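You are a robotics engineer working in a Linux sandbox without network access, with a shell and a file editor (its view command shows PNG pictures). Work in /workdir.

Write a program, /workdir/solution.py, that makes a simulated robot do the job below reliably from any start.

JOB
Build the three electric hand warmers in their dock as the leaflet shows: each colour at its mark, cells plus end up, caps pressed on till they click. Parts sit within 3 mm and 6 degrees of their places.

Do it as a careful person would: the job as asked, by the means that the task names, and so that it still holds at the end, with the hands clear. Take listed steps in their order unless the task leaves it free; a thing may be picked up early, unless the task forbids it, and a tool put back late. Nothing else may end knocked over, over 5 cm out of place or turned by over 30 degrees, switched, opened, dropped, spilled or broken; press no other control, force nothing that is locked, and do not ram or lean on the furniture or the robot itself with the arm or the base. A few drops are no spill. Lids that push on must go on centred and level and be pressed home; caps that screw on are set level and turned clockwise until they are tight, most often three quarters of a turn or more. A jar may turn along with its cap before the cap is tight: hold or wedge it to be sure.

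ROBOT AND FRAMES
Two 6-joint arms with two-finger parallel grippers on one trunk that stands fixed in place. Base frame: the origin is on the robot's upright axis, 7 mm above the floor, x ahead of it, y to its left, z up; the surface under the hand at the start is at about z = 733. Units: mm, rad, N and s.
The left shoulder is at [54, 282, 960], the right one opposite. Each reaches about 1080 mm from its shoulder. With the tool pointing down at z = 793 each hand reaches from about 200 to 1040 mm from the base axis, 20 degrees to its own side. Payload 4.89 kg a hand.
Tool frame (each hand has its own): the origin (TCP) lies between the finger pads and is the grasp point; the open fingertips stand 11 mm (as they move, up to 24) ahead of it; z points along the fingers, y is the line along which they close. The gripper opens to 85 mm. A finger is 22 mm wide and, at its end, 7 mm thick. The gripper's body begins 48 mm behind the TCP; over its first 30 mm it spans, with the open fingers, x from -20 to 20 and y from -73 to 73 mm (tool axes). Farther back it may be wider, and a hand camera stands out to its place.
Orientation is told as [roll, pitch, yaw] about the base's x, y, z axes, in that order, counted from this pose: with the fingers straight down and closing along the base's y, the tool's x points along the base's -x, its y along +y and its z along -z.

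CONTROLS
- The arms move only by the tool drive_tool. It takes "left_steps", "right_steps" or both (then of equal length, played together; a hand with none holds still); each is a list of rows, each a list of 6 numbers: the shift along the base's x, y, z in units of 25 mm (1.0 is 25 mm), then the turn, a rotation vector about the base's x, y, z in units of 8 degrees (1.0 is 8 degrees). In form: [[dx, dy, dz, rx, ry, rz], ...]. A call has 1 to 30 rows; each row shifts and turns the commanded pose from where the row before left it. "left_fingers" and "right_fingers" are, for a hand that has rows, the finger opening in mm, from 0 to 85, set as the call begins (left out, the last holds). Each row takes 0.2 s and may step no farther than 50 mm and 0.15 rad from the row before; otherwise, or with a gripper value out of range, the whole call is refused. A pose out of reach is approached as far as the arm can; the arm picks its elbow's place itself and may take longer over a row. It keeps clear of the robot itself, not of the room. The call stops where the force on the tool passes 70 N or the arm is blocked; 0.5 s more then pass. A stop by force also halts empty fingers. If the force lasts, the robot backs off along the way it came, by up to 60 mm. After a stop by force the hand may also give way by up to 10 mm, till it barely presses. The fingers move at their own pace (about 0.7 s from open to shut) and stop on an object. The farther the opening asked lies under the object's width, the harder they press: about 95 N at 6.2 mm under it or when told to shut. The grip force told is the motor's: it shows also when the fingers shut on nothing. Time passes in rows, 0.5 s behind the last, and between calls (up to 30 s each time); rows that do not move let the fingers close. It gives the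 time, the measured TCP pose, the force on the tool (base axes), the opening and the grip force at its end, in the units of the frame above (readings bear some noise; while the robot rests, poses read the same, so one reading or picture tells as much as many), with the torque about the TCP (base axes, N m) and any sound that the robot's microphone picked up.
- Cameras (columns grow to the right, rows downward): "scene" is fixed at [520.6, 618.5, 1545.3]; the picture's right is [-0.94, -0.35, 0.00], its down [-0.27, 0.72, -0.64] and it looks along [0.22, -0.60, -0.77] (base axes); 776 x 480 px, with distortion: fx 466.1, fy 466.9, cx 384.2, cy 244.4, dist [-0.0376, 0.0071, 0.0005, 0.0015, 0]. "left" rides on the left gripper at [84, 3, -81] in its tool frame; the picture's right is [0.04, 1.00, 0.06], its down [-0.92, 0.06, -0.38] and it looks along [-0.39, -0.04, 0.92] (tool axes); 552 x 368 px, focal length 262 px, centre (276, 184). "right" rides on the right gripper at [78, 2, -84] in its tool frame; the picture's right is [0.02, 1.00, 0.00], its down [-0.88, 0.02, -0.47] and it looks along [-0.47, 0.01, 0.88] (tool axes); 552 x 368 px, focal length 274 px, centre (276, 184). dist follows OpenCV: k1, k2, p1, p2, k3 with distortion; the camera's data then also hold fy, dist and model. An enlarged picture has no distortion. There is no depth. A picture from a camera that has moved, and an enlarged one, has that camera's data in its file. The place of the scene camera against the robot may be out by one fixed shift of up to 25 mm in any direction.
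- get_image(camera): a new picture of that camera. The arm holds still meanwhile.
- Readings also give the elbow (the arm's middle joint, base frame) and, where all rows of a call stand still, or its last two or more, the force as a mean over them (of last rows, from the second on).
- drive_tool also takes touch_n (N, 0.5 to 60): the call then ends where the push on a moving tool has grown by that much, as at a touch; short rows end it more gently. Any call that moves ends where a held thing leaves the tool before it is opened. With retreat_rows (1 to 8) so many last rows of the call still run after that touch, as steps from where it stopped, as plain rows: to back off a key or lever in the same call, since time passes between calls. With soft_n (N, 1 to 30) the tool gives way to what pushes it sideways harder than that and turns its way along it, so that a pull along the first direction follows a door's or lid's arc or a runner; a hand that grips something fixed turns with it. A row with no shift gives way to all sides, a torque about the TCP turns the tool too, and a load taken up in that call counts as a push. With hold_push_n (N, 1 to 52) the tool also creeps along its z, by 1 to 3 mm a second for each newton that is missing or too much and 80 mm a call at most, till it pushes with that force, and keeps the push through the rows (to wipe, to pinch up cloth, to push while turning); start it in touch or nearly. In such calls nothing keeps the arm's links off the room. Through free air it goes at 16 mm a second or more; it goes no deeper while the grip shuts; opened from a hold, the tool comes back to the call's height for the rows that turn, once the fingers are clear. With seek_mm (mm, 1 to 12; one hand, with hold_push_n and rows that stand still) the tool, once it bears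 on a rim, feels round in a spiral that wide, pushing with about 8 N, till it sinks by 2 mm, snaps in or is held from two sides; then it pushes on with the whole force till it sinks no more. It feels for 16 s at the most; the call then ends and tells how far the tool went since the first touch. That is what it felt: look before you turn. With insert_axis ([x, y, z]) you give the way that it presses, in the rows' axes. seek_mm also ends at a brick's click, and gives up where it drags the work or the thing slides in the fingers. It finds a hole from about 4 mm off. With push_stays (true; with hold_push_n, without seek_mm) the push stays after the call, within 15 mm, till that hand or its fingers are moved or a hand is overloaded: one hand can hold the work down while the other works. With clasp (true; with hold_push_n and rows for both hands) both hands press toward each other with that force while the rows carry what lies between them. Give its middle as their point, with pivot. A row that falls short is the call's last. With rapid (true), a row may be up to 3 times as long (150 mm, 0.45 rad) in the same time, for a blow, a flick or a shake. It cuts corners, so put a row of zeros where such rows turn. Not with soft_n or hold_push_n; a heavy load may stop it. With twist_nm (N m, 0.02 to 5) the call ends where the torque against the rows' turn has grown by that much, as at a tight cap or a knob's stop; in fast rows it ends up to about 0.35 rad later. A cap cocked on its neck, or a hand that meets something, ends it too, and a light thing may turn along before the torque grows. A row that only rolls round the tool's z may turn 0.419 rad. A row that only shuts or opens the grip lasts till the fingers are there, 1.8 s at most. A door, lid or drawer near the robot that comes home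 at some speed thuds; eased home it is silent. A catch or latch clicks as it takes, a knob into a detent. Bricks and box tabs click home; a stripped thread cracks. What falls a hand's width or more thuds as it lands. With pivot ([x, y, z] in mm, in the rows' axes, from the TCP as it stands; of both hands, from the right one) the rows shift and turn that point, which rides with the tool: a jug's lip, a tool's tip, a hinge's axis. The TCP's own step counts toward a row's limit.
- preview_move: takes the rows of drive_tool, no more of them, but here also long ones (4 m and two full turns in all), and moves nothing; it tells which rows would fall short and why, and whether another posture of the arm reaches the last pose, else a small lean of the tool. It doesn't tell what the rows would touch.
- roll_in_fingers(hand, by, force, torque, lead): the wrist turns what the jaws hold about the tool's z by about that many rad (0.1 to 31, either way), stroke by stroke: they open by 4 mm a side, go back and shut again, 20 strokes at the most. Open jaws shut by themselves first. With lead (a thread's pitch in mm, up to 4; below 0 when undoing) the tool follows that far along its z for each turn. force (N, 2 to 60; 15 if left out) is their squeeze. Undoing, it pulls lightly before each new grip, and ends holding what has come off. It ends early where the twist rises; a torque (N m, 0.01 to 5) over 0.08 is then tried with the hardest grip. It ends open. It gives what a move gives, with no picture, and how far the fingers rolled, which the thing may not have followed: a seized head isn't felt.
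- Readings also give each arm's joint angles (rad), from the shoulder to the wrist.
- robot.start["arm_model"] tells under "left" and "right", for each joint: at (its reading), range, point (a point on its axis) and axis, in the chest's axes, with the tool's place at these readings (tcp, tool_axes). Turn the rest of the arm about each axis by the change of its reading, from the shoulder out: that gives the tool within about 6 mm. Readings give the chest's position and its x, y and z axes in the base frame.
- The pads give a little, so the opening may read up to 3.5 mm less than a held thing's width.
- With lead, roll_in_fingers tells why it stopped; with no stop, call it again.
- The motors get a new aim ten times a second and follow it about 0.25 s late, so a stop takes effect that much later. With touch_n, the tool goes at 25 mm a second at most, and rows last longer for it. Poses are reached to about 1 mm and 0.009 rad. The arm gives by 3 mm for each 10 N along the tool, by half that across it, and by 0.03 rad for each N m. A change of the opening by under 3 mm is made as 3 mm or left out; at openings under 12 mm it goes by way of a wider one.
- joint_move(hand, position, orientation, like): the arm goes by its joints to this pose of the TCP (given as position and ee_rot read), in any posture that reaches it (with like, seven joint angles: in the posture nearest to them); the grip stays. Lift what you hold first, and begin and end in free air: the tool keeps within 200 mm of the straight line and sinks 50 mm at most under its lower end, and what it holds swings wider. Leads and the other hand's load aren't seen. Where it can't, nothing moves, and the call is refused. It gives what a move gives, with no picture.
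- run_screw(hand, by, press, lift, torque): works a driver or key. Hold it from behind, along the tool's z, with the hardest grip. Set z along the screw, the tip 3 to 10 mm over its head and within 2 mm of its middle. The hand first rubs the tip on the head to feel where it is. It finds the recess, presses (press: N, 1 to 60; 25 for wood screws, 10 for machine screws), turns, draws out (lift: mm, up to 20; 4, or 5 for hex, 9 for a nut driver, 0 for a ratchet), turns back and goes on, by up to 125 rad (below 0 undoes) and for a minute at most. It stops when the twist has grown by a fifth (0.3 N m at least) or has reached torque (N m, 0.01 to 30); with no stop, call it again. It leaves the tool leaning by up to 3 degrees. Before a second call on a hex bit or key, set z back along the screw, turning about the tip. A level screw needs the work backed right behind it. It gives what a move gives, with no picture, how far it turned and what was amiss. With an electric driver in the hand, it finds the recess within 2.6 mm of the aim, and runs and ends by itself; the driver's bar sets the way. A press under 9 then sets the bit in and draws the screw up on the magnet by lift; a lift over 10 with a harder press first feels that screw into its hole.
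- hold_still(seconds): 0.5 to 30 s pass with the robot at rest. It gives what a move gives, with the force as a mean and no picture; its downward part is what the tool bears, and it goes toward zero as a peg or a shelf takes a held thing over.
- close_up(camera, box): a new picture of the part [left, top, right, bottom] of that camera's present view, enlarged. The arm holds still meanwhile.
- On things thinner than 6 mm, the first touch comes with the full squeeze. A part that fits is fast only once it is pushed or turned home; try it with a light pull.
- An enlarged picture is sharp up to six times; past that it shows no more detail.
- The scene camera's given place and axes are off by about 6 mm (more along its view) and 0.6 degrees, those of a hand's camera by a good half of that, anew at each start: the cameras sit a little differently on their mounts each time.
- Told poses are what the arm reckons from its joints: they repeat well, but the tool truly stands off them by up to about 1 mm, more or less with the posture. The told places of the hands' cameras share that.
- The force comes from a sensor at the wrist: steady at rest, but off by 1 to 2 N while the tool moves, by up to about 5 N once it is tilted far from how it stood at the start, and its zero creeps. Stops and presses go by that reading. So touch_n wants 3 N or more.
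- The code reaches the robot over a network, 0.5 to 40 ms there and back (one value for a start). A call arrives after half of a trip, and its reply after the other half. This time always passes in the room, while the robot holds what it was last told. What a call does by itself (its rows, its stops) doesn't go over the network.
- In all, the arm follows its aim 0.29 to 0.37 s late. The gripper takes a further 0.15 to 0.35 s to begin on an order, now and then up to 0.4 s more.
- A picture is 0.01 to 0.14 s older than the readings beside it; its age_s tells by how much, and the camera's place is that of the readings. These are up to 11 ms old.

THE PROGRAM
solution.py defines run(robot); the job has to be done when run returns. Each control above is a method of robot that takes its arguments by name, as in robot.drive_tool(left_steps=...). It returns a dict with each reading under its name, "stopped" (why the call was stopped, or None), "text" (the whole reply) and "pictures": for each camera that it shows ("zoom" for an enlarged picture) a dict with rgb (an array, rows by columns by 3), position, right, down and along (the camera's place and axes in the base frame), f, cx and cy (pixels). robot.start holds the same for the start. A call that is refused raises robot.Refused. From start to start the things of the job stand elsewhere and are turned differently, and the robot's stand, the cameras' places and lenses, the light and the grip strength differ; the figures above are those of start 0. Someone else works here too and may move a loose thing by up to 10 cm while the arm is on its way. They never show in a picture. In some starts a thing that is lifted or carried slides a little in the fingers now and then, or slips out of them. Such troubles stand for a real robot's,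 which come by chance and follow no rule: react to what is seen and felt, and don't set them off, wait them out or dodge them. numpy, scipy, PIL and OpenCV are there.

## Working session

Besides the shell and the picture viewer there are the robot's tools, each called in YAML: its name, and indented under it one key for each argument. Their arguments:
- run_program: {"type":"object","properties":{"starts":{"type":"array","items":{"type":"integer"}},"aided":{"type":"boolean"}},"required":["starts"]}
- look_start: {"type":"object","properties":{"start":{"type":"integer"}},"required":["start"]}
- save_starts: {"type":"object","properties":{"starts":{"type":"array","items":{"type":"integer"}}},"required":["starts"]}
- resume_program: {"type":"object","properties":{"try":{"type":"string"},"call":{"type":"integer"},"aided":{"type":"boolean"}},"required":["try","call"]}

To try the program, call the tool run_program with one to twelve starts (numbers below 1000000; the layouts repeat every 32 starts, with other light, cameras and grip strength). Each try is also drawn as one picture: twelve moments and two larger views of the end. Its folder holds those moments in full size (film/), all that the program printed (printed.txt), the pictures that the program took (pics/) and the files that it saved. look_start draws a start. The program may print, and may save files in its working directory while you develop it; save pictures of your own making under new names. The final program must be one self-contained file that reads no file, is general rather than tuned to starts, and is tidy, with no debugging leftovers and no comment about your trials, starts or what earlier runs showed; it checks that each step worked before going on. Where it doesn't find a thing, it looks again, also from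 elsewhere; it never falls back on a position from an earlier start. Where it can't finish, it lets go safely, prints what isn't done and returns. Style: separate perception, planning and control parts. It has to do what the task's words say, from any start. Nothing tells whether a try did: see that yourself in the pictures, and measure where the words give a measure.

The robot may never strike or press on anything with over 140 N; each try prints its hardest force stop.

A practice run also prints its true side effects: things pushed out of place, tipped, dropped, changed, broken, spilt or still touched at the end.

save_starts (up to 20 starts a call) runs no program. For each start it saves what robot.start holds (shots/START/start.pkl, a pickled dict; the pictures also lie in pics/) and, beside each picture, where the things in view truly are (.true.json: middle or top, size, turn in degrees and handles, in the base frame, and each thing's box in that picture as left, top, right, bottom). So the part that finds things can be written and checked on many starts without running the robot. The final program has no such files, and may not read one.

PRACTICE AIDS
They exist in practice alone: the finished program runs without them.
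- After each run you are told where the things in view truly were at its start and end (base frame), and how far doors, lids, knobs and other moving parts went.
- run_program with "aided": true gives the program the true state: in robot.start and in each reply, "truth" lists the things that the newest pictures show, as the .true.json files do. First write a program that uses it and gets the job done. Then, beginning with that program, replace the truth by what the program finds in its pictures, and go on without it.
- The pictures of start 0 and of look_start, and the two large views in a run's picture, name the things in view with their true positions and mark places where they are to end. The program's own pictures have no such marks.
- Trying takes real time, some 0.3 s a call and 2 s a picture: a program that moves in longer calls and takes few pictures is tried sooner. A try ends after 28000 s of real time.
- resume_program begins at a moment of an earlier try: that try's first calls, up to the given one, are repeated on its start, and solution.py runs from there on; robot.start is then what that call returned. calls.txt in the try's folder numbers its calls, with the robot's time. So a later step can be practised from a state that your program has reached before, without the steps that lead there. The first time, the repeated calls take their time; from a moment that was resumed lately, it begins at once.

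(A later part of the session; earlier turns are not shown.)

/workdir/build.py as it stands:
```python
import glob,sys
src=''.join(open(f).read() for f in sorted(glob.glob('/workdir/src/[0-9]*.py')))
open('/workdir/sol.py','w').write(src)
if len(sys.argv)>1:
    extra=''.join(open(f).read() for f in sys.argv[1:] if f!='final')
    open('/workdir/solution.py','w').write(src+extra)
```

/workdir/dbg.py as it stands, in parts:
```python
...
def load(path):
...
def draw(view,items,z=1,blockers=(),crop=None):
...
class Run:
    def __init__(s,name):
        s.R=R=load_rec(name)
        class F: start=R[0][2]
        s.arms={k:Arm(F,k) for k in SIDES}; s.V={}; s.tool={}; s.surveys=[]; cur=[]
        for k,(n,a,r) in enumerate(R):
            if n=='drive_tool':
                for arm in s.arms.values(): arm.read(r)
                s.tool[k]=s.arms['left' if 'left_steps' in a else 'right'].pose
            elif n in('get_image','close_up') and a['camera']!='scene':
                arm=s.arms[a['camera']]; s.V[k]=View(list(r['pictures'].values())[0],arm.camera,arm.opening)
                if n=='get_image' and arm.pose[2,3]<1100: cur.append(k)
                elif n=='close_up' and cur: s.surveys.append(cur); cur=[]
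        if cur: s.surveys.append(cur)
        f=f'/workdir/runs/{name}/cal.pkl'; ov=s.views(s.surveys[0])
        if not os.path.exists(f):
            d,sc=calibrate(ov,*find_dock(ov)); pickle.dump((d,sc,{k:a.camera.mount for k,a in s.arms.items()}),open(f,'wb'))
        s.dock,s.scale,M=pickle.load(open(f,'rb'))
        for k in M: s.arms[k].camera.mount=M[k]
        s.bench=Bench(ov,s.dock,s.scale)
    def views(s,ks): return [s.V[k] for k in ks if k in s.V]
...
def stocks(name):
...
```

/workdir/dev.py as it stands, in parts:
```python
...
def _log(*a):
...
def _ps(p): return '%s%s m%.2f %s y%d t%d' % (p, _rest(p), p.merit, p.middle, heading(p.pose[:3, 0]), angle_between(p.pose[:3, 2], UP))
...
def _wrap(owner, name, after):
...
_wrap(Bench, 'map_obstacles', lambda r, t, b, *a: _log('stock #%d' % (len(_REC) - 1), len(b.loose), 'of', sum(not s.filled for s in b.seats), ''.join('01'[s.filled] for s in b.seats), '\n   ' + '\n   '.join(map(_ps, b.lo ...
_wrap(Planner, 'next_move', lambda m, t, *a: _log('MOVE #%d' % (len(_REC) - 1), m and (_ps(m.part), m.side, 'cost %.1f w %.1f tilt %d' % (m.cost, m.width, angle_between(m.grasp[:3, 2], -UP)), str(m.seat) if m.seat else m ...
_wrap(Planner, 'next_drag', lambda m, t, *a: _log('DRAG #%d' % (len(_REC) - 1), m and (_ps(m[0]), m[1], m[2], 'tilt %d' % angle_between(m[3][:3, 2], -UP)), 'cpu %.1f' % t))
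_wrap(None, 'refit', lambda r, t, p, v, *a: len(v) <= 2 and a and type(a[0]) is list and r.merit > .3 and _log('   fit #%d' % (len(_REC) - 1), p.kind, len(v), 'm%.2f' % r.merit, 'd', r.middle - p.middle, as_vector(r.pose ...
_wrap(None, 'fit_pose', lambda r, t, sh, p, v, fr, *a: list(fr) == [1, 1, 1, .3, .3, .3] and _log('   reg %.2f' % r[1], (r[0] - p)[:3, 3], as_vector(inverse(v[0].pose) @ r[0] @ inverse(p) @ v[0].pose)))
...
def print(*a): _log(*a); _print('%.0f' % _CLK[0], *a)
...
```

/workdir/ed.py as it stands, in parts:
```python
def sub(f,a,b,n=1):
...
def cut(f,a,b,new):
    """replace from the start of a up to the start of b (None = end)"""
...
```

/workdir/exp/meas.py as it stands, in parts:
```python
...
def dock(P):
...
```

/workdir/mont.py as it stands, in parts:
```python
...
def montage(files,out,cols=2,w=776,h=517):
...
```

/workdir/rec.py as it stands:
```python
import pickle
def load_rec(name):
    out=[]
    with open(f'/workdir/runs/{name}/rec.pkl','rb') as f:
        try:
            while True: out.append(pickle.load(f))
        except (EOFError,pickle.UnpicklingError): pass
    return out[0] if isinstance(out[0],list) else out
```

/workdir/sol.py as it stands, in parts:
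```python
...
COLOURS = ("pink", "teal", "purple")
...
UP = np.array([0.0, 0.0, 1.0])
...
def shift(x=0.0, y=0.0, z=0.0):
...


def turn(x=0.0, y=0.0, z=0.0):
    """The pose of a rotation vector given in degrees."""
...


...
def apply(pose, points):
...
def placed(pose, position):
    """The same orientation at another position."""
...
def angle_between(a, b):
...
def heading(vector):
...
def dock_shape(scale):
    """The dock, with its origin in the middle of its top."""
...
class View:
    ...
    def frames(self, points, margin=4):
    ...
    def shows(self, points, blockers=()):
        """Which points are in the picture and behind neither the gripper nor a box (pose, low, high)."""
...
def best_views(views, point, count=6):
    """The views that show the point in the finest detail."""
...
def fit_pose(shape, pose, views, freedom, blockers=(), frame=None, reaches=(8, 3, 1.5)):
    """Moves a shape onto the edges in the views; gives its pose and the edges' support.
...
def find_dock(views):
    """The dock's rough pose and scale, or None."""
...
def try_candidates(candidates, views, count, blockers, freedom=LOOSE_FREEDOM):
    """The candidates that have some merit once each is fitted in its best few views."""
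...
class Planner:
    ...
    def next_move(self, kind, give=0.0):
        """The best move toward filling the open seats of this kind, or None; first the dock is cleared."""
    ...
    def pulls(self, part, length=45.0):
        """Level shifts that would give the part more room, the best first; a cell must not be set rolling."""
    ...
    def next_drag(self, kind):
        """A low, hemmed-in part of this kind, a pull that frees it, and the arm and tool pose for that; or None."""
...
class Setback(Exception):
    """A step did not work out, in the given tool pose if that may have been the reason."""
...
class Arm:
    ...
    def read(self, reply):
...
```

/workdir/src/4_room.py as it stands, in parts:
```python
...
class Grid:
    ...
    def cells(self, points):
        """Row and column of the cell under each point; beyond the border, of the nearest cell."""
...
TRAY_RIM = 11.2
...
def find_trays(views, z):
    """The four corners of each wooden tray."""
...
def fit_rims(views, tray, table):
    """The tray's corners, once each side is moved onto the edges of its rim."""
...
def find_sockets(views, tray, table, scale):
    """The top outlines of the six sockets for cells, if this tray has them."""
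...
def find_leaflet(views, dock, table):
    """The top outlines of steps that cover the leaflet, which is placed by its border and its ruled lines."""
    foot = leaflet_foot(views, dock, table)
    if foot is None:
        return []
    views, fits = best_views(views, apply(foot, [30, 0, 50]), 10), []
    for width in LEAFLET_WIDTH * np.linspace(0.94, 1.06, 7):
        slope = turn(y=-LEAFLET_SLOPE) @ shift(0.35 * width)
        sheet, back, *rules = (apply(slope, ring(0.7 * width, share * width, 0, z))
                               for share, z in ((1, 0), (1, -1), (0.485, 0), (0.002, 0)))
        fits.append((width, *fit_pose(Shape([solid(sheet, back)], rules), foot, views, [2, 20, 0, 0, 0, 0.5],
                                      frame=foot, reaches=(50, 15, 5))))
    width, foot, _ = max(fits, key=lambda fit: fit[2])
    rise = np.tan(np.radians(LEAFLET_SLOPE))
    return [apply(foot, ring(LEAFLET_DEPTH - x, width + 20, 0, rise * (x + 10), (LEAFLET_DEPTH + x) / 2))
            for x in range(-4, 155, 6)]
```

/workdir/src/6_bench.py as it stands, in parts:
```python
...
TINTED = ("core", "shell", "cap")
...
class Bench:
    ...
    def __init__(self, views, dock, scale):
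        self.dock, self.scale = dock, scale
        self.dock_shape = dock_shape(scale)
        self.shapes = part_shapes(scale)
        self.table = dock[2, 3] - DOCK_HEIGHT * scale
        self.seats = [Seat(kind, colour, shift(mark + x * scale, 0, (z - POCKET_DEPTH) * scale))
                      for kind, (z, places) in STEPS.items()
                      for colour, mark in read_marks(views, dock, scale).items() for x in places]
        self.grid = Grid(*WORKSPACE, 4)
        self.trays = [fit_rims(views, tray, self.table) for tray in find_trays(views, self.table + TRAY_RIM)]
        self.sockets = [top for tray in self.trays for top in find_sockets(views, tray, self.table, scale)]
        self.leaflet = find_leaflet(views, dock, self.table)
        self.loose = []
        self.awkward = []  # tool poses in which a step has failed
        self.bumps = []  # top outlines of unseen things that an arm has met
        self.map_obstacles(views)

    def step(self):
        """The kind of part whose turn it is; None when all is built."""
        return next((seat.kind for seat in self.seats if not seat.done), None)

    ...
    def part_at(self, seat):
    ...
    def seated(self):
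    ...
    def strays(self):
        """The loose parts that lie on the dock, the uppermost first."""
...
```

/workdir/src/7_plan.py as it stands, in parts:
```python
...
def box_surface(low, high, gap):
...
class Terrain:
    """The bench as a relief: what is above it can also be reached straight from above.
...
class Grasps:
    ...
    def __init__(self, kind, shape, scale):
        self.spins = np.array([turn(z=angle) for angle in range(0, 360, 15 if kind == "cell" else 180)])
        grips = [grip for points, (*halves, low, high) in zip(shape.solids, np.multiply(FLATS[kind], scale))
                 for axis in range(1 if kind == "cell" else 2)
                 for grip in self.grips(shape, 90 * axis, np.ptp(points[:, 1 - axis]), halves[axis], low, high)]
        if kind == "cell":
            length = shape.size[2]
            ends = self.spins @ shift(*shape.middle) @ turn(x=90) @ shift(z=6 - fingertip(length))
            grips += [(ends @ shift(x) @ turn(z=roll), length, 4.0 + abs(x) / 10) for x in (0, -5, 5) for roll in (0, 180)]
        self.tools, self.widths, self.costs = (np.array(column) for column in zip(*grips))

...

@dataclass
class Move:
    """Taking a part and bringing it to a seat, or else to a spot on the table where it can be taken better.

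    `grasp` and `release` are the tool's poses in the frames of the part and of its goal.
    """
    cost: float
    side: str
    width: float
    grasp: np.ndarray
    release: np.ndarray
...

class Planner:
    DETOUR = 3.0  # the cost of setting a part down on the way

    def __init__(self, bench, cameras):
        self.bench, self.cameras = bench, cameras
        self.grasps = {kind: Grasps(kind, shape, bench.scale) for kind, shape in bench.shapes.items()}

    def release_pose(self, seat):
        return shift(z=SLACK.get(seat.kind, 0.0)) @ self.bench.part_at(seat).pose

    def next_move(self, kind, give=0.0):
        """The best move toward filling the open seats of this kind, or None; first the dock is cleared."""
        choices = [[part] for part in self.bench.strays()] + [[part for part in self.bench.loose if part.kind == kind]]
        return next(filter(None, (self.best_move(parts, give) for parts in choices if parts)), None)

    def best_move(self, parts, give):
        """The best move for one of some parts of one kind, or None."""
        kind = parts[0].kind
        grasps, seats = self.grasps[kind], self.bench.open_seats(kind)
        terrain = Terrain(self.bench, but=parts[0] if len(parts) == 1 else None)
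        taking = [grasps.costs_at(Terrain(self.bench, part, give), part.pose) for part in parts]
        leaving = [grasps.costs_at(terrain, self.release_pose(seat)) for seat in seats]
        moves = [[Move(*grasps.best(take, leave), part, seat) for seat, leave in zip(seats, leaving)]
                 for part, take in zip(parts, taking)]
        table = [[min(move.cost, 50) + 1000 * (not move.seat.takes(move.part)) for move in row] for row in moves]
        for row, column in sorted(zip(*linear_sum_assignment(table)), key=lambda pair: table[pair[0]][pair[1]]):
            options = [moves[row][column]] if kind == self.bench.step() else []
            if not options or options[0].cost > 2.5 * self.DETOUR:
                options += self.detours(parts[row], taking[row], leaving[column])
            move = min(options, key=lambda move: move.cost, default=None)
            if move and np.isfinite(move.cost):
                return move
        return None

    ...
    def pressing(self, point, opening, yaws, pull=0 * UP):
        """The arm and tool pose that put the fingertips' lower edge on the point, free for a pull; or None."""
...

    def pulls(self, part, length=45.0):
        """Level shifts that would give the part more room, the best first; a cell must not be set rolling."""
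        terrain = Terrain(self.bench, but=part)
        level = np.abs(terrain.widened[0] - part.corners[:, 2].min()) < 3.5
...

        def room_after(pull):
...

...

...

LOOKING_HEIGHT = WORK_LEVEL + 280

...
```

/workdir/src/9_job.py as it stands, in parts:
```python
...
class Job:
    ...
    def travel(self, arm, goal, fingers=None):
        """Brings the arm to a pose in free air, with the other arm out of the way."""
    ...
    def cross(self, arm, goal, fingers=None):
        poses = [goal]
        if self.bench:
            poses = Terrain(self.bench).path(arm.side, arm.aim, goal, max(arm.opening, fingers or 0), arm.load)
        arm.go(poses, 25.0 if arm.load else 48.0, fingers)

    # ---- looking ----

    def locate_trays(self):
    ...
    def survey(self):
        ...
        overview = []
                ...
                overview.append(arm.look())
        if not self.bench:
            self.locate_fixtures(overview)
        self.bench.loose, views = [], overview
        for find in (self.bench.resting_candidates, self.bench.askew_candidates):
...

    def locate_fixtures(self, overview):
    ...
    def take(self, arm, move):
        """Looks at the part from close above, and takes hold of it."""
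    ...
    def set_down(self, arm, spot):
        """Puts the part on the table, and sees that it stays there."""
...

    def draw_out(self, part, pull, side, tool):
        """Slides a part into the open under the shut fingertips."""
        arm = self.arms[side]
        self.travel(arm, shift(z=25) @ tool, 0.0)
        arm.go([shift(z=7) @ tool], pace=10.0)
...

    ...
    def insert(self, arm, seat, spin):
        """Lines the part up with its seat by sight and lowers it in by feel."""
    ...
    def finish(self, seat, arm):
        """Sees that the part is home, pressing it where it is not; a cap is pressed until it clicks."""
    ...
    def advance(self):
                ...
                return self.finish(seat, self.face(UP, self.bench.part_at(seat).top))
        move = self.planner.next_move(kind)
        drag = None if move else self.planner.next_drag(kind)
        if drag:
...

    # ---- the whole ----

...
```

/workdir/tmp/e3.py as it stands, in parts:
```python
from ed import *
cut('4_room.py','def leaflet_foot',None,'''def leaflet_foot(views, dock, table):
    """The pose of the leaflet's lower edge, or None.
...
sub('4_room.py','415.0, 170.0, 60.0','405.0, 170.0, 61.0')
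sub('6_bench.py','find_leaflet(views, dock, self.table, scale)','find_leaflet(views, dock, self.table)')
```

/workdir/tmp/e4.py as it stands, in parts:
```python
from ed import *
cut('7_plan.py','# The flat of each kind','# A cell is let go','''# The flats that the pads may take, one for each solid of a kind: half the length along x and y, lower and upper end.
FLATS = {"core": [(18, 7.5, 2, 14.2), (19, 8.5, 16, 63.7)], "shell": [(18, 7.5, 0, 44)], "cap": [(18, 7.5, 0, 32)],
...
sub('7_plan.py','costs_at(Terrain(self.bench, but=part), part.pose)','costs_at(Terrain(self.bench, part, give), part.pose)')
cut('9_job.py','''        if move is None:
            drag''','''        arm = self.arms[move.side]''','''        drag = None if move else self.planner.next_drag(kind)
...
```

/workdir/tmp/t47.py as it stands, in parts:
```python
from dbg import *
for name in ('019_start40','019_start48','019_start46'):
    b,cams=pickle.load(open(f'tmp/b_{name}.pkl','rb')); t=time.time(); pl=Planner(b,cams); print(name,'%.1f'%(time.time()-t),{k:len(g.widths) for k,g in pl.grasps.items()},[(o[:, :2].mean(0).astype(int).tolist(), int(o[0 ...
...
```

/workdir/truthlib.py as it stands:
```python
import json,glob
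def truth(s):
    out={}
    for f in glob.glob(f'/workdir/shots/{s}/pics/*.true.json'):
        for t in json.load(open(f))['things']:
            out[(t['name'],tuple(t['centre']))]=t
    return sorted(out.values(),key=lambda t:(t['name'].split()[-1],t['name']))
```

View /workdir/runs/020_start46/film.png

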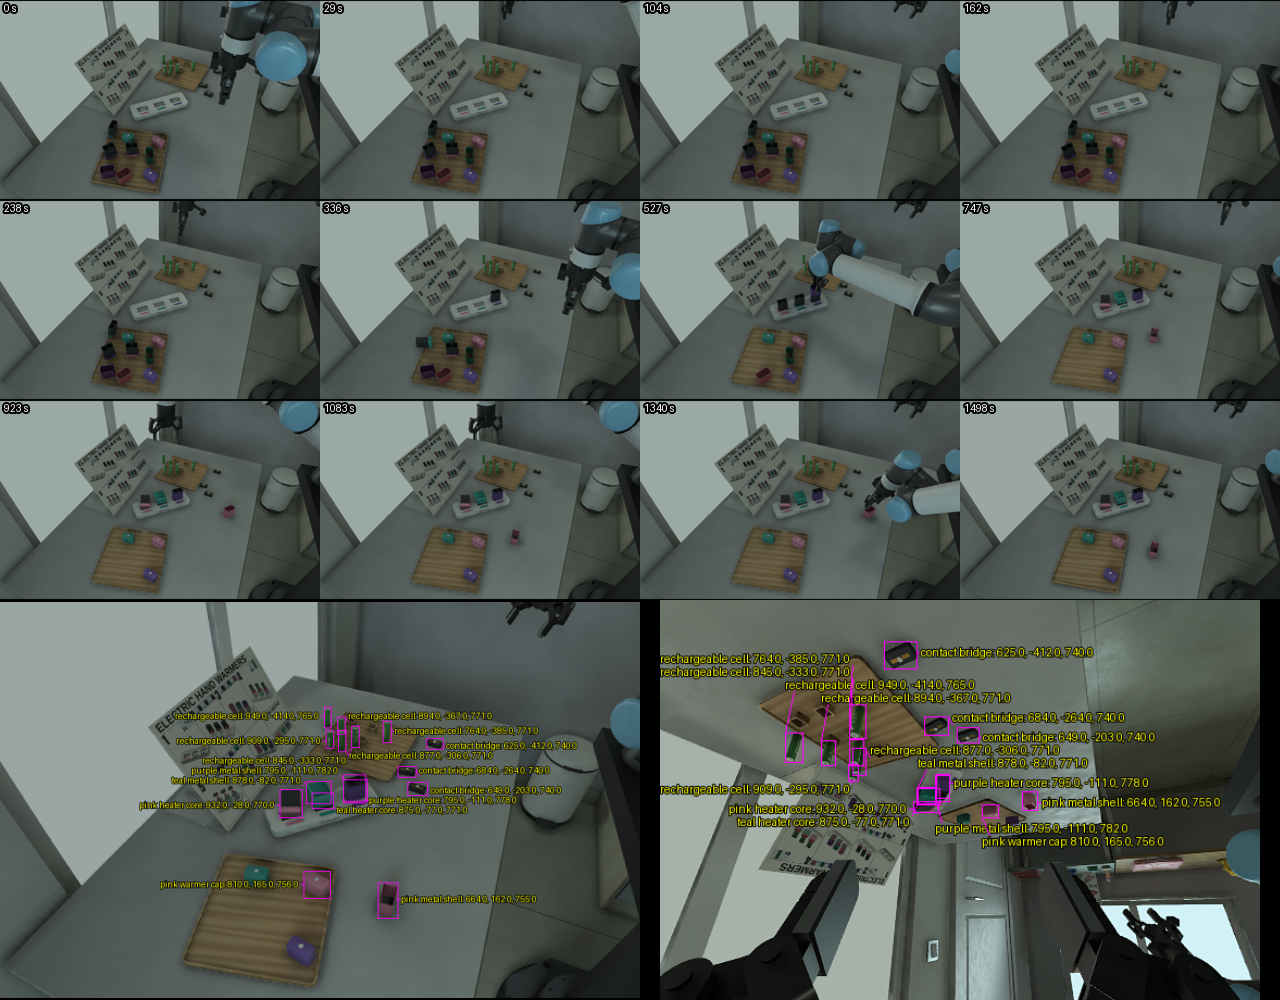

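```bash
cd /workdir && cat > tmp/t48.py <<'E'
from dbg import *
r=Run('020_start46'); b=r.bench; ims=[]
ks=[k for k,v in r.V.items() if 448<k<580 and v.frames(b.dock[:3,3],40) and v.shows(b.dock[None,:3,3])[0]]
print(ks)
for k in ks:
    v=r.V[k]; p,s=fit_pose(b.dock_shape,b.dock,[v],[12,12,0,0,0,2],reaches=(30,10,3)); print(k,'%.2f'%s,(p-b.dock)[:2,3].round(),end='; ')
for k in range(564,575):
    n,a,q=r.R[k]; print(k,n,q.get('clock'),q.get('left_position'),q.get('left_contact_force'),[l for l in q['text'].split('\n') if l.startswith(('hard','heard'))])
sel=[ks[0],ks[len(ks)//2],*ks[-5:],566]
montage([draw(r.V[k],[(b.dock_shape,b.dock)]) for k in sel],'tmp/m.png',4,420,280); print(sel)
E
./py tmp/t48.py
```

```text
[449, 450, 460, 461, 463, 467, 469, 471, 473, 475, 477, 479, 483, 485, 487, 491, 494, 504, 506, 508, 514, 516, 518, 522]
449 0.52 [ 0. -0.]; 450 0.64 [ 1. -1.]; 460 0.51 [ 2. -3.]; 461 0.58 [1. 0.]; 463 0.55 [ 0. -0.]; 467 0.71 [-0.  0.]; 469 0.71 [-0.  0.]; 471 0.82 [-0.  0.]; 473 0.69 [-0. -0.]; 475 0.83 [ 0. -0.]; 477 0.79 [-0. -0.]; 479 0.65 [0. 0.]; 483 0.73 [0. 0.]; 485 0.89 [ 0. -0.]; 487 0.64 [-0.  0.]; 491 0.52 [-0.  1.]; 494 0.57 [ 1. -1.]; 504 0.53 [ 1. -0.]; 506 0.79 [ 0. -0.]; 508 0.65 [-0.  0.]; 514 0.61 [0. 0.]; 516 0.81 [ 0. -0.]; 518 0.75 [0. 0.]; 522 0.55 [-0.  0.]; 564 close_up None None None []
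565 drive_tool 709.4 [936.7, 114.0, 810.9] [1.3, -1.0, -0.7] []
566 close_up None None None []
567 drive_tool 710.7 [936.6, 114.2, 792.1] [1.5, -1.2, -0.3] []
568 drive_tool 712.8 [936.6, 114.2, 764.5] [1.2, -1.0, -0.1] []
569 drive_tool 714.3 [936.5, 114.3, 764.7] [1.4, -0.9, -0.4] []
570 drive_tool 720.2 [924.2, 19.3, 869.1] [0.9, 1.3, 0.9] []
571 close_up None None None []
572 close_up None None None []
573 drive_tool 722.1 [924.3, 19.4, 939.3] [0.6, 1.1, 0.2] []
574 drive_tool 727.8 [659.8, 90.9, 816.1] [0.1, 1.9, 1.9] []
[449, 483, 508, 514, 516, 518, 522, 566]
```

View /workdir/tmp/m.png

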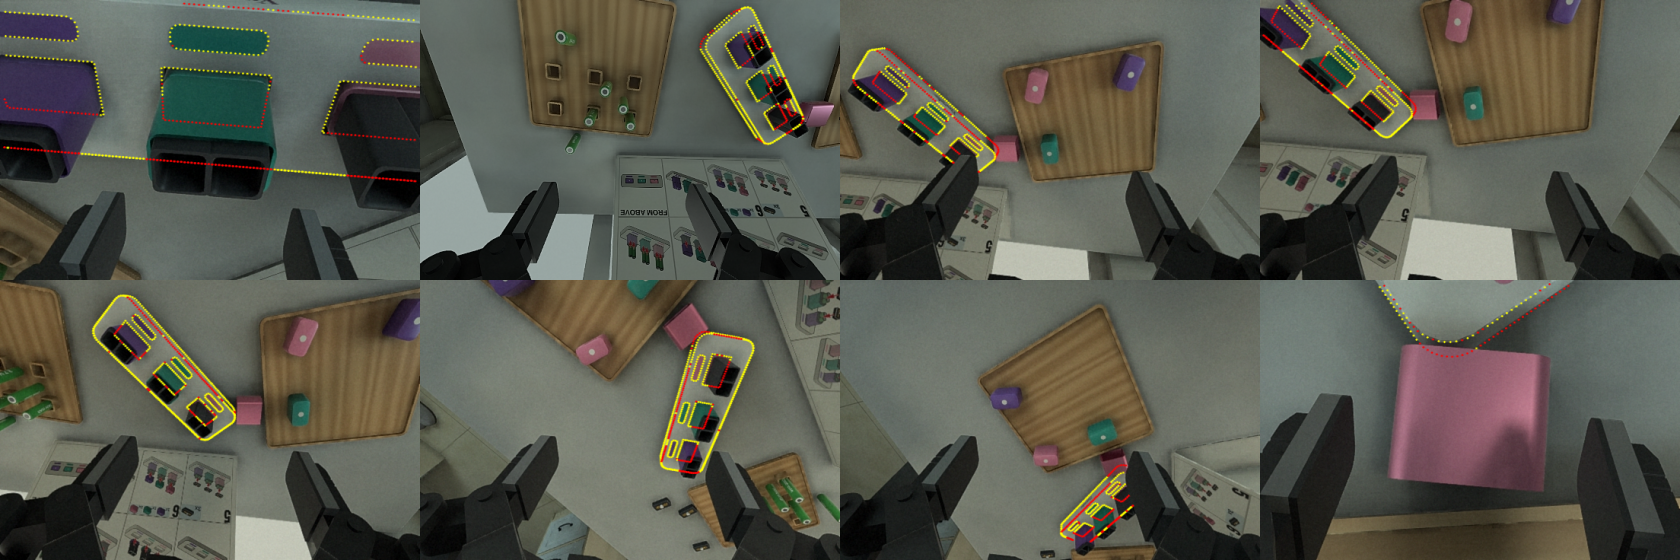

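```bash
cd /workdir && cat > tmp/t48.py <<'E'
from dbg import *
r=Run('020_start46'); b=r.bench; ims=[]
for k in (569,570,573): print(k,r.R[k][2]['text'][:700].replace('\n',' | '),'\n')
print(np.array(r.R[570][1]['left_steps']))
for k in (566,571,572,584,585):
    print(k,[(t['name'],t['centre']) for t in r.R[k][2].get('truth',[]) if 'core' in t['name'] or 'dock' in t['name'] or 'pink metal' in t['name']])
ks=[k for k,v in r.V.items() if 572<k<680 and v.frames(b.dock[:3,3],60) and v.shows(b.dock[None,:3,3])[0]]
sel=[571,572,ks[6],ks[-2]]
montage([draw(r.V[k],[(b.dock_shape,b.dock)]) for k in sel],'tmp/m.png',2,600,400); print(sel)
E
./py tmp/t48.py
```

```text
569 clock: 714.3 | left_position: [936.5, 114.3, 764.7] | left_ee_rot: [0.009, 0.695, 1.546] | left_contact_force: [1.4, -0.9, -0.4] | left_mean force: [1.13, -0.91, -0.17] | left_wrist_torque: [0.05, 0.11, -0.07] | left_opening: 50.4 | left_finger_force: 40.8 | left_joint angles: [0.019, 1.311, 0.0, 0.562, 1.859, 0.876, 1.557] | left_elbow: [471.1, 405.1, 1068.9] | right_position: [470.2, -478.2, 1079.4] | right_ee_rot: [-0.005, -0.697, 0.878] | right_contact_force: [-1.7, -0.7, 0.5] | right_mean force: [-1.57, -1.01, 0.4] | right_wrist_torque: [0.06, -0.17, -0.12] | right_opening: 85.2 | right_finger_force: 0.0 | right_joint angles: [-0.904, -0.368, 0.0, 2.131, 1.595, 0.89, -1.84] | right_elbow: [-29.0, -295.9, 1357.1] | left join 

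570 clock: 720.2 | left_position: [924.2, 19.3, 869.1] | left_ee_rot: [-0.003, -0.872, -0.904] | left_contact_force: [0.9, 1.3, 0.9] | left_mean force: [0.81, 1.36, 0.87] | left_wrist_torque: [-0.01, 0.14, -0.08] | left_opening: 50.4 | left_finger_force: 40.8 | left_joint angles: [0.157, 1.066, 0.0, 1.059, 2.84, 1.019, -0.539] | left_elbow: [426.1, 354.9, 1166.1] | right_position: [470.2, -478.2, 1079.4] | right_ee_rot: [-0.005, -0.697, 0.878] | right_contact_force: [-2.3, -1.1, -0.4] | right_mean force: [-2.14, -1.25, -0.2] | right_wrist_torque: [0.17, -0.28, -0.14] | right_opening: 85.2 | right_finger_force: 0.1 | right_joint angles: [-0.904, -0.368, 0.0, 2.131, 1.595, 0.89, -1.84] | right_elbow: [-29.0, -295.9, 1357.1] | left joi 

573 clock: 722.1 | left_position: [924.3, 19.4, 939.3] | left_ee_rot: [-0.005, -0.872, -0.904] | left_contact_force: [0.6, 1.1, 0.2] | left_wrist_torque: [-0.06, 0.05, -0.06] | left_opening: 50.4 | left_finger_force: 40.5 | left_joint angles: [0.157, 0.976, 0.0, 1.042, 2.731, 1.019, -0.539] | left_elbow: [405.9, 358.0, 1198.9] | right_position: [470.2, -478.2, 1079.4] | right_ee_rot: [-0.005, -0.697, 0.878] | right_contact_force: [-1.9, -1.5, -0.1] | right_wrist_torque: [0.19, -0.22, -0.09] | right_opening: 85.2 | right_finger_force: 0.1 | right_joint angles: [-0.904, -0.367, 0.0, 2.131, 1.595, 0.89, -1.838] | right_elbow: [-29.0, -295.9, 1357.1] | left joints allow a turn about the tool's z of: [2.443, -3.491] | chest position: [ 

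[[ 0.    0.    0.78  0.    0.    0.  ]
 [ 0.    0.    0.78  0.    0.    0.  ]
 [-0.03 -0.18  0.11 -0.01 -0.71 -0.58]
 [-0.03 -0.18  0.11  0.01 -0.71 -0.58]
 [-0.01 -0.09  0.73  0.02 -0.35 -0.29]
 [-0.01 -0.09  0.73  0.02 -0.35 -0.29]
 [-0.03 -0.18  0.31  0.05 -0.71 -0.58]
 [-0.03 -0.18  0.02  0.07 -0.71 -0.58]
 [-0.03 -0.18  0.03  0.09 -0.71 -0.57]
 [-0.03 -0.18  0.28  0.11 -0.71 -0.57]
 [-0.03 -0.18  0.05  0.13 -0.71 -0.57]
 [-0.03 -0.18  0.31  0.15 -0.71 -0.56]
 [-0.03 -0.18  0.04  0.17 -0.7  -0.56]
 [-0.03 -0.18  0.3   0.19 -0.7  -0.56]
 [-0.03 -0.18  0.01  0.21 -0.7  -0.55]
 [-0.03 -0.18  0.    0.23 -0.7  -0.54]
 [-0.03 -0.18  0.    0.25 -0.7  -0.54]
 [-0.03 -0.18 -0.01  0.27 -0.7  -0.53]
 [-0.03 -0.18 -0.02  0.28 -0.69 -0.52]
 [-0.03 -0.18 -0.04  0.3  -0.69 -0.52]
 [-0.03 -0.18 -0.06  0.32 -0.69 -0.51]
 [-0.03 -0.18 -0.08  0.34 -0.69 -0.5 ]
 [-0.03 -0.18 -0.09  0.36 -0.69 -0.49]
 [-0.03 -0.18 -0.11  0.37 -0.68 -0.48]
 [ 0.    0.   -0.    0.    0.   -0.  ]
 [ 0.    0.    0.    0.    0.    0.  ]]
566 [('pink heater core', [932.0, 7.0, 778.0]), ('pink metal shell', [935.0, 93.0, 748.0]), ('teal heater core', [867.0, -44.0, 778.0]), ('purple heater core', [802.0, -95.0, 778.0])]
571 [('pink heater core', [932.0, -28.0, 770.0]), ('pink metal shell', [934.0, 6.0, 848.0]), ('teal heater core', [875.0, -77.0, 771.0]), ('purple heater core', [795.0, -111.0, 778.0])]
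572 [('pink heater core', [932.0, -28.0, 770.0]), ('pink metal shell', [934.0, 6.0, 848.0]), ('teal heater core', [875.0, -77.0, 771.0]), ('purple heater core', [795.0, -111.0, 778.0])]
584 [('pink heater core', [932.0, -28.0, 770.0]), ('pink metal shell', [677.0, 90.0, 755.0]), ('teal heater core', [875.0, -77.0, 771.0]), ('purple heater core', [795.0, -111.0, 778.0])]
585 [('pink heater core', [932.0, -28.0, 770.0]), ('pink metal shell', [677.0, 90.0, 755.0]), ('teal heater core', [875.0, -77.0, 771.0]), ('purple heater core', [795.0, -111.0, 778.0])]
[571, 572, 595, 664]
```

View /workdir/tmp/m.png

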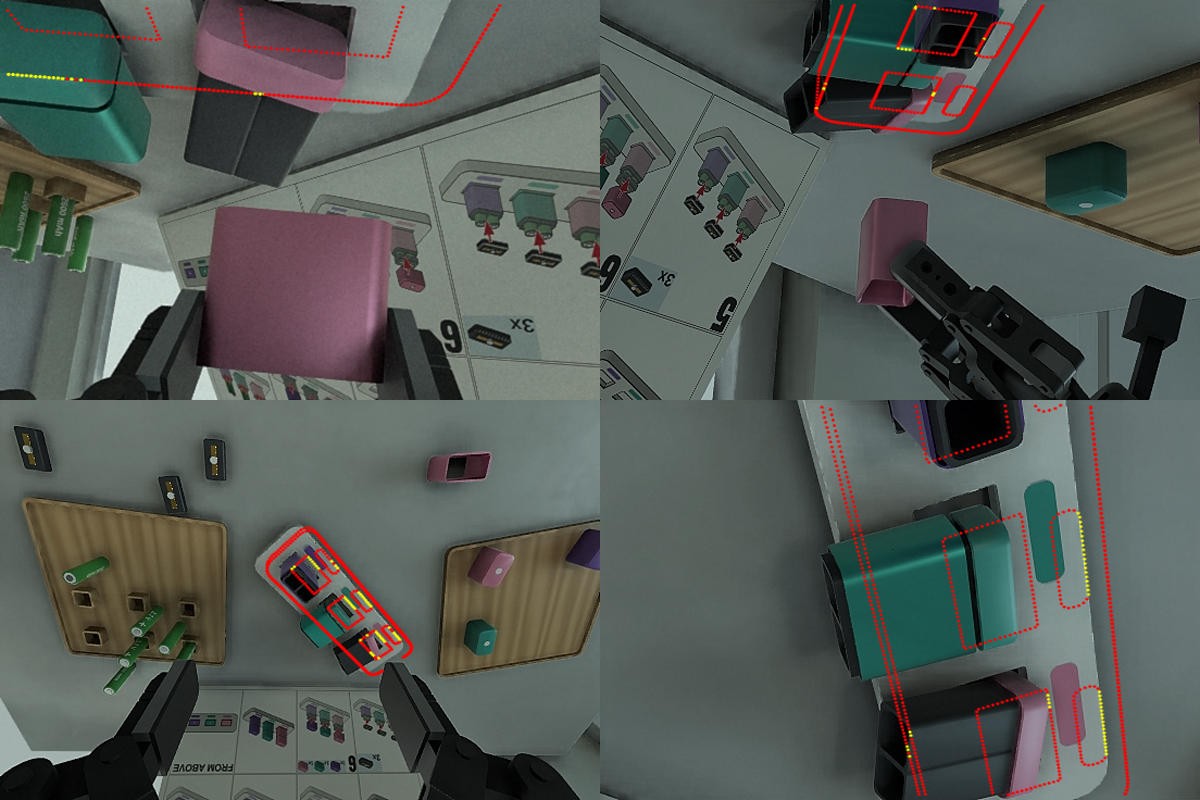

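```bash
cd /workdir && tail -12 runs/020_start33/log.txt | cut -c1-200; ./lg 020_start48 900 1480 170 | grep -v " reg \| fit " | head -50; sed -i "s/for name in ('019_start40','019_start48','019_start46')/for name in sys.argv[1:]/" tmp/t40.py tmp/t47.py; ./py tmp/t40.py 020_start33;  ./py tmp/t47.py 020_start33
```

```text
1736.2 stock #1250 4 of 4 111111111111101000 
   bridgeU m0.89 [830.4 -57.5 778.3] y146 t1
   teal capU m0.86 [892.4 327.2 770.1] y-1 t5
   purple capU m0.77 [617.5 216.8 762.2] y129 t0
   pink capU m0.70 [590.4 387.  761.8] y62 t0 
   obst [([576, -327], 125, 60), ([699, -67], 265, 227)]
1736.2 MOVE #1250 None cpu 1.3
1736.2 DRAG #1250 None cpu 0.3
1736.2 MOVE #1250 None cpu 1.3
1736.2 MOVE #1250 None cpu 1.3
1736.2 Setback: no bridge is to be found where it can be taken.
1746.8 Not done: bridge of the teal warmer, cap of the pink warmer, cap of the teal warmer, cap of the purple warmer.
 908.9 #671 r [576.9 22.6 763.1] F [ 0.7 -0.3 2.3] op 16.8 35.8 ["row 3 touch
 915.0 MOVE #676 ('cellB m0.89 [562.5 7.5 739.6] y-45 t89', 'left', 'cost 12.3 w 17.1 tilt 50', 'cell of the pink warmer') cpu 4.7
 947.7 SEAT [-0.1 0. 0.1]
 947.7 MOVE #692 None cpu 4.2
 947.7 DRAG #692 ('cellB m0.82 [988.6 -51.5 740.8] y-140 t87', array([-28.5, 34.8, 0. ]), 'right', 'tilt 24') cpu 0.1
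 965.4 #696 r [987.7 -52. 773.5] F [-0.2 -0.6 1.9] op 0.0 50.4 ["row 10 touch
 976.7 Setback: the cell is not where it was put.
1053.1 resting_candidates 22 cpu 8.5
1101.5 stock #799 7 of 7 111111101111000000 
1101.5 MOVE #799 None cpu 4.3
1101.5 DRAG #799 ('cellB m0.74 [984.6 -19.8 740.3] y39 t87', array([-28.5, 34.9, 0. ]), 'right', 'tilt 30') cpu 0.1
1128.6 Setback: the cell is not where it was put.
1204.7 resting_candidates 19 cpu 8.3
1253.8 stock #905 7 of 7 111111101111000000 
1253.8 MOVE #905 None cpu 4.3
1253.8 DRAG #905 None cpu 0.1
1253.8 MOVE #905 None cpu 4.4
1253.8 MOVE #905 None cpu 4.5
1253.8 Setback: no cell is to be found where it can be taken.
1345.9 resting_candidates 22 cpu 7.2
1393.5 stock #1003 7 of 7 111111101111000000 
1393.5 MOVE #1003 None cpu 4.2
1393.5 DRAG #1003 ('cellB m0.66 [996. -10.4 740.6] y37 t87', array([-27.7, 35.4, 0. ]), 'right', 'tilt 36') cpu 0.1
1414.6 #1007 r [992.9 -15.8 772.9] F [ 0.5 -1.1 2.5] op 0.0 45.7 ["row 10 touch
1426.3 MOVE #1012 None cpu 4.5
1426.3 DRAG #1012 None cpu 0.1
1426.3 MOVE #1012 None cpu 4.4
1426.3 MOVE #1012 ('cellB m0.78 [968.9 25.6 739.6] y38 t89', 'right', 'cost 29.3 w 17.1 tilt 90', array([ 572. , -104. , 738.8])) cpu 4.4
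1455.9 #1021 r [ 626.1 -104.8 762.3] F [ 0.6 -0.8 2.3] op 16.8 34.0 ["row 3 touch
1462.0 MOVE #1026 ('cellB m0.94 [ 601.6 -105.8 740.2] y88 t89', 'right', 'cost 8.6 w 17.1 tilt 50', 'cell of the pink warmer') cpu 4.7
1479.7 DROP cellU m0.94 [869.6 27.1 877.1] y91 t6 at 15 of 18
020_start33 bridgeU m0.90 [830.4 -57.6 778.3] y146 t1 744.4407944337117 1.0357908220849712 [847.07   5.21 769.3 ] -70.34992248472012
020_start33 0.3 {'core': 800, 'shell': 782, 'cap': 700, 'cell': 343, 'bridge': 298} [([576, -326], 125), ([699, -68], 265)]
0 None
2 None
4 None
10 None
20 None
drag None
```

```bash
cd /workdir && cat > tmp/t49.py <<'E'
from dbg import *
name='020_start33'
b,cams=pickle.load(open(f'tmp/b_{name}.pkl','rb')); pl=Planner(b,cams)
for h in (200,150,100,0):
    b.obstacles[1][:,2]=b.table+h
    m=pl.next_move('bridge'); d=pl.next_drag('bridge')
    print(h,m and (m.side,m.cost,m.width,m.grasp[:3,3]),d and d[1:3],len(pl.pulls(b.loose[0])))
r=Run(name); V=r.views(r.surveys[-1]); P=np.array([699,-67,b.table+50])
montage([draw(v,[],crop=(P,140)) for v in best_views(V,P,7)[::2]]+[draw(v,[],2,crop=(b.loose[0].middle,90)) for v in best_views(V,b.loose[0].middle,2)],'tmp/m.png',3,480,320)
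E
./py tmp/t49.py
```

```text
200 None None 4
150 None None 4
100 None None 4
0 None None 4
```

View /workdir/tmp/m.png

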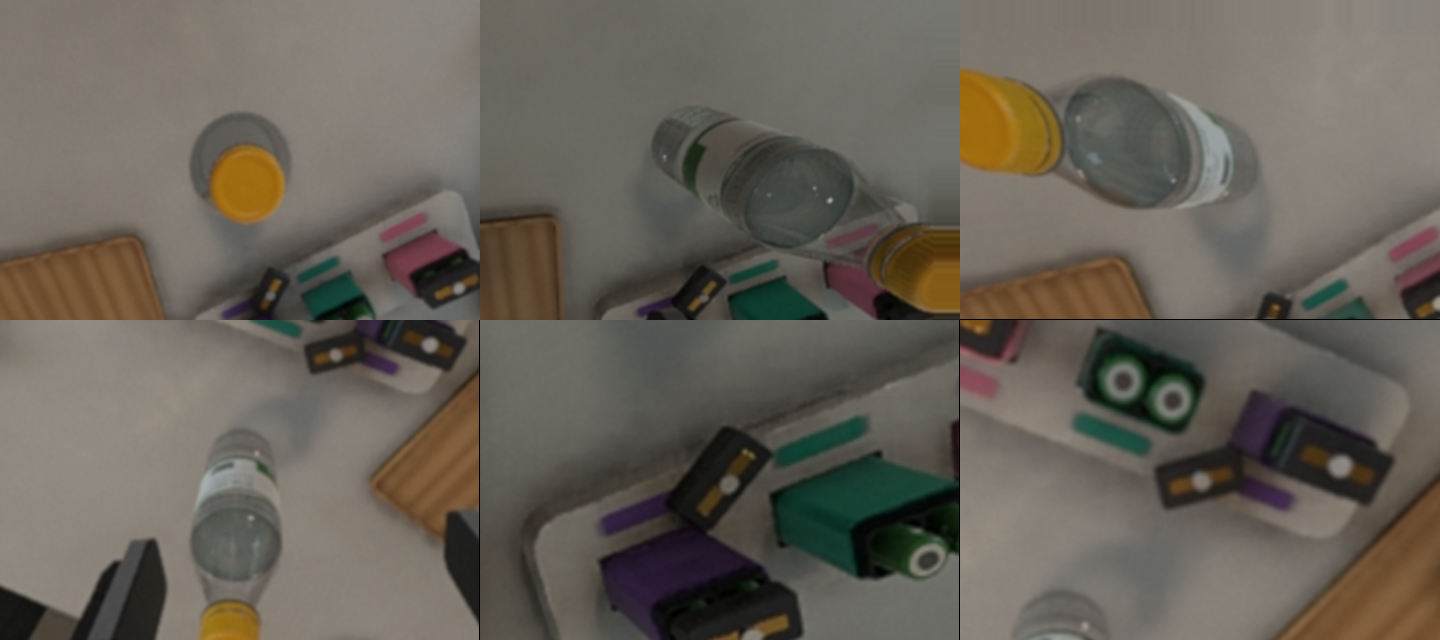

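```bash
cd /workdir && cat > tmp/e5.py <<'E'
from ed import *
sub('4_room.py','rise * (x + 10)','rise * (x + 6)')
sub('4_room.py','range(-4, 155, 6)','range(-3, 155, 3)')
sub('7_plan.py','for x in (0, -5, 5) for roll','for x in (0, -5, 5, -9, 9) for roll')
sub('7_plan.py','''class Planner:''','''@dataclass
class Drag:
    """Sliding a part by `pull` under the shut fingertips, which are set on it in the pose `tool`."""
    part: Part
    pull: np.ndarray
    side: str
    tool: np.ndarray


class Planner:''')
cut('7_plan.py','    def next_move','    def best_move','''    def next_plan(self, kind):
        """The best Move or Drag toward filling the open seats of this kind, or None.

        First the dock is cleared.  Where no grasp has room to spare, a part is dragged into the open
        or else felt for; the other way round with cells, which roll.
        """
        choices = [[part] for part in self.bench.strays()] + [[part for part in self.bench.loose if part.kind == kind]]
        tight = [functools.partial(self.best_move, give=give) for give in (2.0, 4.0)]
        ways = [self.best_move] + ([*tight, self.best_drag] if kind == "cell" else [self.best_drag, *tight])
        return next(filter(None, (way(parts) for way in ways for parts in choices if parts)), None)

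''')
sub('7_plan.py','def best_move(self, parts, give):','def best_move(self, parts, give=0.0):')
cut('7_plan.py','    def pulls','LOOKING_HEIGHT =','''    def pulls(self, part):
        """Level shifts that would give the part more room, the best first; a cell must not be set rolling."""
        terrain = Terrain(self.bench, but=part)
        free = terrain.widened[0] < part.corners[:, 2].min() + 3.5
        room = (ndimage.distance_transform_edt(free) - ndimage.distance_transform_edt(~free)) * terrain.grid.step
        outline = apply(part.pose, box_surface(part.shape.low, part.shape.high, 6))
        now = room[terrain.grid.cells(outline)].clip(None, 40)

        def gain(pull):
            gaps = room[terrain.grid.cells(outline + np.linspace(0.2, 1, 5)[:, None, None] * pull)].clip(None, 40)
            blocked = gaps.min() < min(now.min(), 0) - 2.5
            return 0.0 if blocked else gaps.min(1).mean() + gaps.mean() - now.min() - now.mean() - 0.1 * pull[0]

        angles = heading(part.pose[:3, 2]) + np.arange(0, 360, 180 if part.kind == "cell" else 20)
        pulls = [apply(turn(z=angle), [length, 0, 0]) for angle in angles for length in (45, 20)]
        return sorted((pull for pull in pulls if gain(pull) > 2), key=gain, reverse=True)[:8]

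    def best_drag(self, parts):
        """The best drag for one of the parts, if it is low enough not to topple; or None."""
        for part in parts:
            if part.merit > 0.6 and np.ptp(part.corners[:, 2]) < 40:
                length = part.pose[:3, part.shape.size.argmax()] * part.shape.size.max()
                for share, pull in itertools.product((0, 0.35, -0.35), self.pulls(part)):
                    point = np.r_[(part.middle + share * length)[:2], part.corners[:, 2].max()]
                    reach = self.pressing(point, 0.0, range(0, 360, 15), pull)
                    if reach:
                        return Drag(part, pull, *reach)
        return None


''')
cut('9_job.py','        move = self.planner.next_move(kind)','    # ---- the whole','''        plan = self.planner.next_plan(kind)
        if plan is None:
            raise Setback(f"no {kind} is to be found where it can be taken")
        arm = self.arms[plan.side]
        if isinstance(plan, Drag):
            return self.draw_out(arm, plan.part, plan.pull, plan.tool)
        self.take(arm, plan)
        if plan.seat is None:
            return self.set_down(arm, plan.spot @ plan.spin)
        self.insert(arm, plan.seat, plan.spin)
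        return self.finish(plan.seat, arm)

''')
sub('9_job.py','def draw_out(self, part, pull, side, tool):','def draw_out(self, arm, part, pull, tool):')
sub('9_job.py','''        arm = self.arms[side]
        self.travel(arm, shift(z=25) @ tool, 0.0)''','''        self.travel(arm, shift(z=25) @ tool, 0.0)''')
sub('9_job.py','''        if not self.bench:
            self.locate_fixtures(overview)
''','''        if self.bench:
            self.bench.review(overview)
        else:
            self.locate_fixtures(overview)
''')
sub('6_bench.py','''        self.trays = [fit_rims(views, tray, self.table) for tray in find_trays(views, self.table + TRAY_RIM)]
        self.sockets = [top for tray in self.trays for top in find_sockets(views, tray, self.table, scale)]
''','''        self.trays, self.sockets = [], []
        self.locate_trays(views)
''')
sub('6_bench.py','''    def step(self):''','''    def locate_trays(self, views):
        trays = find_trays(views, self.table + TRAY_RIM)
        if len(trays) >= len(self.trays):
            self.trays = [fit_rims(views, tray, self.table) for tray in trays]
            self.sockets = [top for tray in self.trays for top in find_sockets(views, tray, self.table, self.scale)]

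    def locate_dock(self, views):
        """Follows the dock if it has been shifted."""
        found = find_dock(views)
        guesses = [self.dock] + ([placed(found[0], [*found[0][:2, 3], self.dock[2, 3]])] if found else [])
        fits = [fit_pose(self.dock_shape, guess, best_views(views, guess[:3, 3], 10), [5, 5, 0, 0, 0, 1.5],
                         reaches=(16, 6, 3, 1.5)) for guess in guesses]
        pose, support = max(fits, key=lambda fit: fit[1])
        corners = self.dock_shape.corners
        if support > 0.45 and np.abs(apply(pose, corners) - apply(self.dock, corners)).max() > 1.2:
            self.dock = pose

    def review(self, views):
        """Finds the dock and the trays anew, and gives up the seats of a warmer that no longer stands."""
        self.locate_dock(views)
        self.locate_trays(views)
        for colour in COLOURS:
            filled = [seat for seat in self.seats if seat.warmer == colour and seat.filled]
            parts = [self.part_at(seat) for seat in filled if seat.kind in TINTED]
            if not try_candidates(parts, views, 6, self.seated(), [1, 1, 1, 1, 1, 1]):
                for seat in filled:
                    seat.filled = seat.clicked = seat.done = False

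    def step(self):''')
s=open('dev.py').read()
i=s.index("_wrap(Planner, 'next_move'"); j=s.index("_wrap(None, 'refit'")
s=s[:i]+'''_wrap(Planner, 'next_plan', lambda m, t, *a: _log('DRAG #%d' % (len(_REC) - 1), _ps(m.part), m.pull, m.side, 'tilt %d' % angle_between(m.tool[:3, 2], -UP), 'cpu %.1f' % t) if isinstance(m, Drag) else _log('MOVE #%d' % (len(_REC) - 1), m and (_ps(m.part), m.side, 'cost %.1f w %.1f tilt %d' % (m.cost, m.width, angle_between(m.grasp[:3, 2], -UP)), str(m.seat) if m.seat else m.spot[:3, 3]), 'cpu %.1f' % t))
_wrap(Bench, 'review', lambda r, t, b, *a: _log('REVIEW', b.dock[:3, 3], '%.1f' % heading(b.dock[:3, 0]), ''.join('01'[s.filled] for s in b.seats), len(b.trays), len(b.sockets), 'cpu %.1f' % t))
'''+s[j:]
open('dev.py','w').write(s)
E
./py tmp/e5.py; cat > tmp/t47.py <<'E'
from dbg import *
for name in sys.argv[1:]:
    b,cams=pickle.load(open(f'tmp/b_{name}.pkl','rb')); pl=Planner(b,cams); t=time.time()
    m=pl.next_plan(b.step())
    print(name,'%.1fs'%(time.time()-t),m and ((m.pull,m.side,m.tool[:3,3]) if isinstance(m,Drag) else (m.side,round(m.cost,1),m.width,m.grasp[:3,3],angle_between(m.grasp[:3,2],-UP))))
E
./py tmp/t40.py 020_start33 019_start40 012_start5; ./py tmp/t47.py 020_start33 019_start40 012_start5 019_start48
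cat > tmp/t50.py <<'E'
from dbg import *
for name in sys.argv[1:]:
    r=Run(name); b=r.bench; d0=b.dock
    for i,(end,_,n,bits) in enumerate(stocks(name)):
        if i<2: continue
        for s,c in zip(b.seats,bits): s.filled=s.done=c=='1'
        ov=r.views([s for s in r.surveys if s[-1]<=end][-1][-30:]); t=time.time(); tr=np.array(b.trays)
        b.locate_dock(ov)
        ms=[max([p.merit for p in try_candidates([b.part_at(s) for s in b.seats if s.filled and s.warmer==c and s.kind in TINTED],ov,6,b.seated(),[1]*6)],default=0) for c in COLOURS]
        b.review(ov)
        print(name,i,bits,''.join('01'[s.filled] for s in b.seats)==bits,(b.dock-d0)[:2,3],np.round(ms,2),len(b.sockets),np.abs(tr.mean(1)-np.array(b.trays).mean(1)).max().round(1),'%.1fs'%(time.time()-t))
    del r,b
E
./py tmp/t50.py 020_start46 020_start39 019_start47
```

```text
020_start33 bridgeU m0.90 [830.4 -57.6 778.3] y146 t1 744.4407944337117 1.0357908220849712 [847.07   5.21 769.3 ] -70.34992248472012
019_start40 cellB m0.86 [ 983.6 -106.3  748.9] y-71 t89 739.5676505480478 0.9829591030456108 [839.67  30.81 763.16] -46.29306794219952
012_start5 bridgeU m0.93 [ 735.5 -384.3  750.4] y63 t0 742.671581366419 0.9508036177166539 [847.46  -4.87 765.49] -95.04020209683206
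020_start33 1.6s (array([-39.17, -22.15,   0.  ]), 'right', array([827.97, -56.91, 811.07]))
019_start40 13.0s ('right', np.float64(26.3), np.float64(17.840707720277834), array([ 11.2 , -19.4 ,  21.24]), np.float64(90.0))
012_start5 0.9s (array([-44.53,  -6.51,   0.  ]), 'right', array([ 735.48, -384.26,  781.59]))
019_start48 13.1s ('right', np.float64(29.8), np.float64(17.10014035049153), array([ 11.21, -19.42,  54.7 ]), np.float64(90.0))
020_start46 2 000000000000000000 True [0. 0.] [0 0 0] 6 0.1 5.9s
020_start46 3 001000000000000000 True [0. 0.] [0.   0.   0.72] 6 0.1 5.8s
020_start46 4 111011000000000000 True [0. 0.] [0.75 0.76 0.78] 6 0.2 6.1s
020_start46 5 111011000000000000 False [ -6.74 -15.33] [0.   0.   0.75] 6 0.1 5.5s
020_start46 6 111011000000000000 False [ -6.74 -15.33] [0.   0.   0.78] 6 0.1 5.4s
020_start46 7 111011000000000000 False [ -6.74 -15.33] [0.   0.   0.78] 6 0.1 5.6s
020_start46 8 111011000000000000 False [ -6.74 -15.33] [0.   0.   0.78] 6 0.1 5.3s
020_start46 9 111011000000000000 False [ -6.74 -15.33] [0.   0.   0.78] 6 0.1 5.5s
020_start39 2 000000000000000000 True [0. 0.] [0 0 0] 6 2.5 5.3s
020_start39 3 010000000000000000 True [0. 0.] [0.   0.72 0.  ] 6 0.1 3.2s
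020_start39 4 011000000000000000 True [0. 0.] [0.   0.81 0.77] 6 0.1 4.6s
020_start39 5 111010000000000000 True [0. 0.] [0.8  0.83 0.79] 6 0.1 4.8s
020_start39 6 111111011110000000 True [0. 0.] [0.8  0.72 0.76] 6 0.1 6.3s
020_start39 7 111111111111010000 True [0. 0.] [0.76 0.83 0.75] 6 0.1 6.3s
019_start47 2 111000000000000000 True [0. 0.] [0.64 0.57 0.34] 6 0.3 4.8s
019_start47 3 111100000000000000 True [0. 0.] [0.68 0.58 0.52] 6 0.1 4.7s
019_start47 4 111100000000000000 True [0. 0.] [0.68 0.57 0.38] 6 2.5 4.5s
019_start47 5 111100000000000000 True [0. 0.] [0.67 0.58 0.49] 6 2.5 4.6s
019_start47 6 111110000000000000 True [0. 0.] [0.67 0.71 0.49] 6 0.1 4.8s
019_start47 7 111111000010000000 True [0. 0.] [0.64 0.58 0.63] 6 0.1 5.8s
019_start47 8 111111101111000000 True [0. 0.] [0.61 0.62 0.61] 6 0.1 6.0s
019_start47 9 111111101111000000 True [0. 0.] [0.58 0.64 0.62] 6 0.1 5.7s
019_start47 10 111111101111000000 True [0. 0.] [0.6  0.64 0.62] 6 0.1 5.9s
019_start47 11 111111111111000000 True [0. 0.] [0.52 0.61 0.62] 6 0.1 4.8s
```

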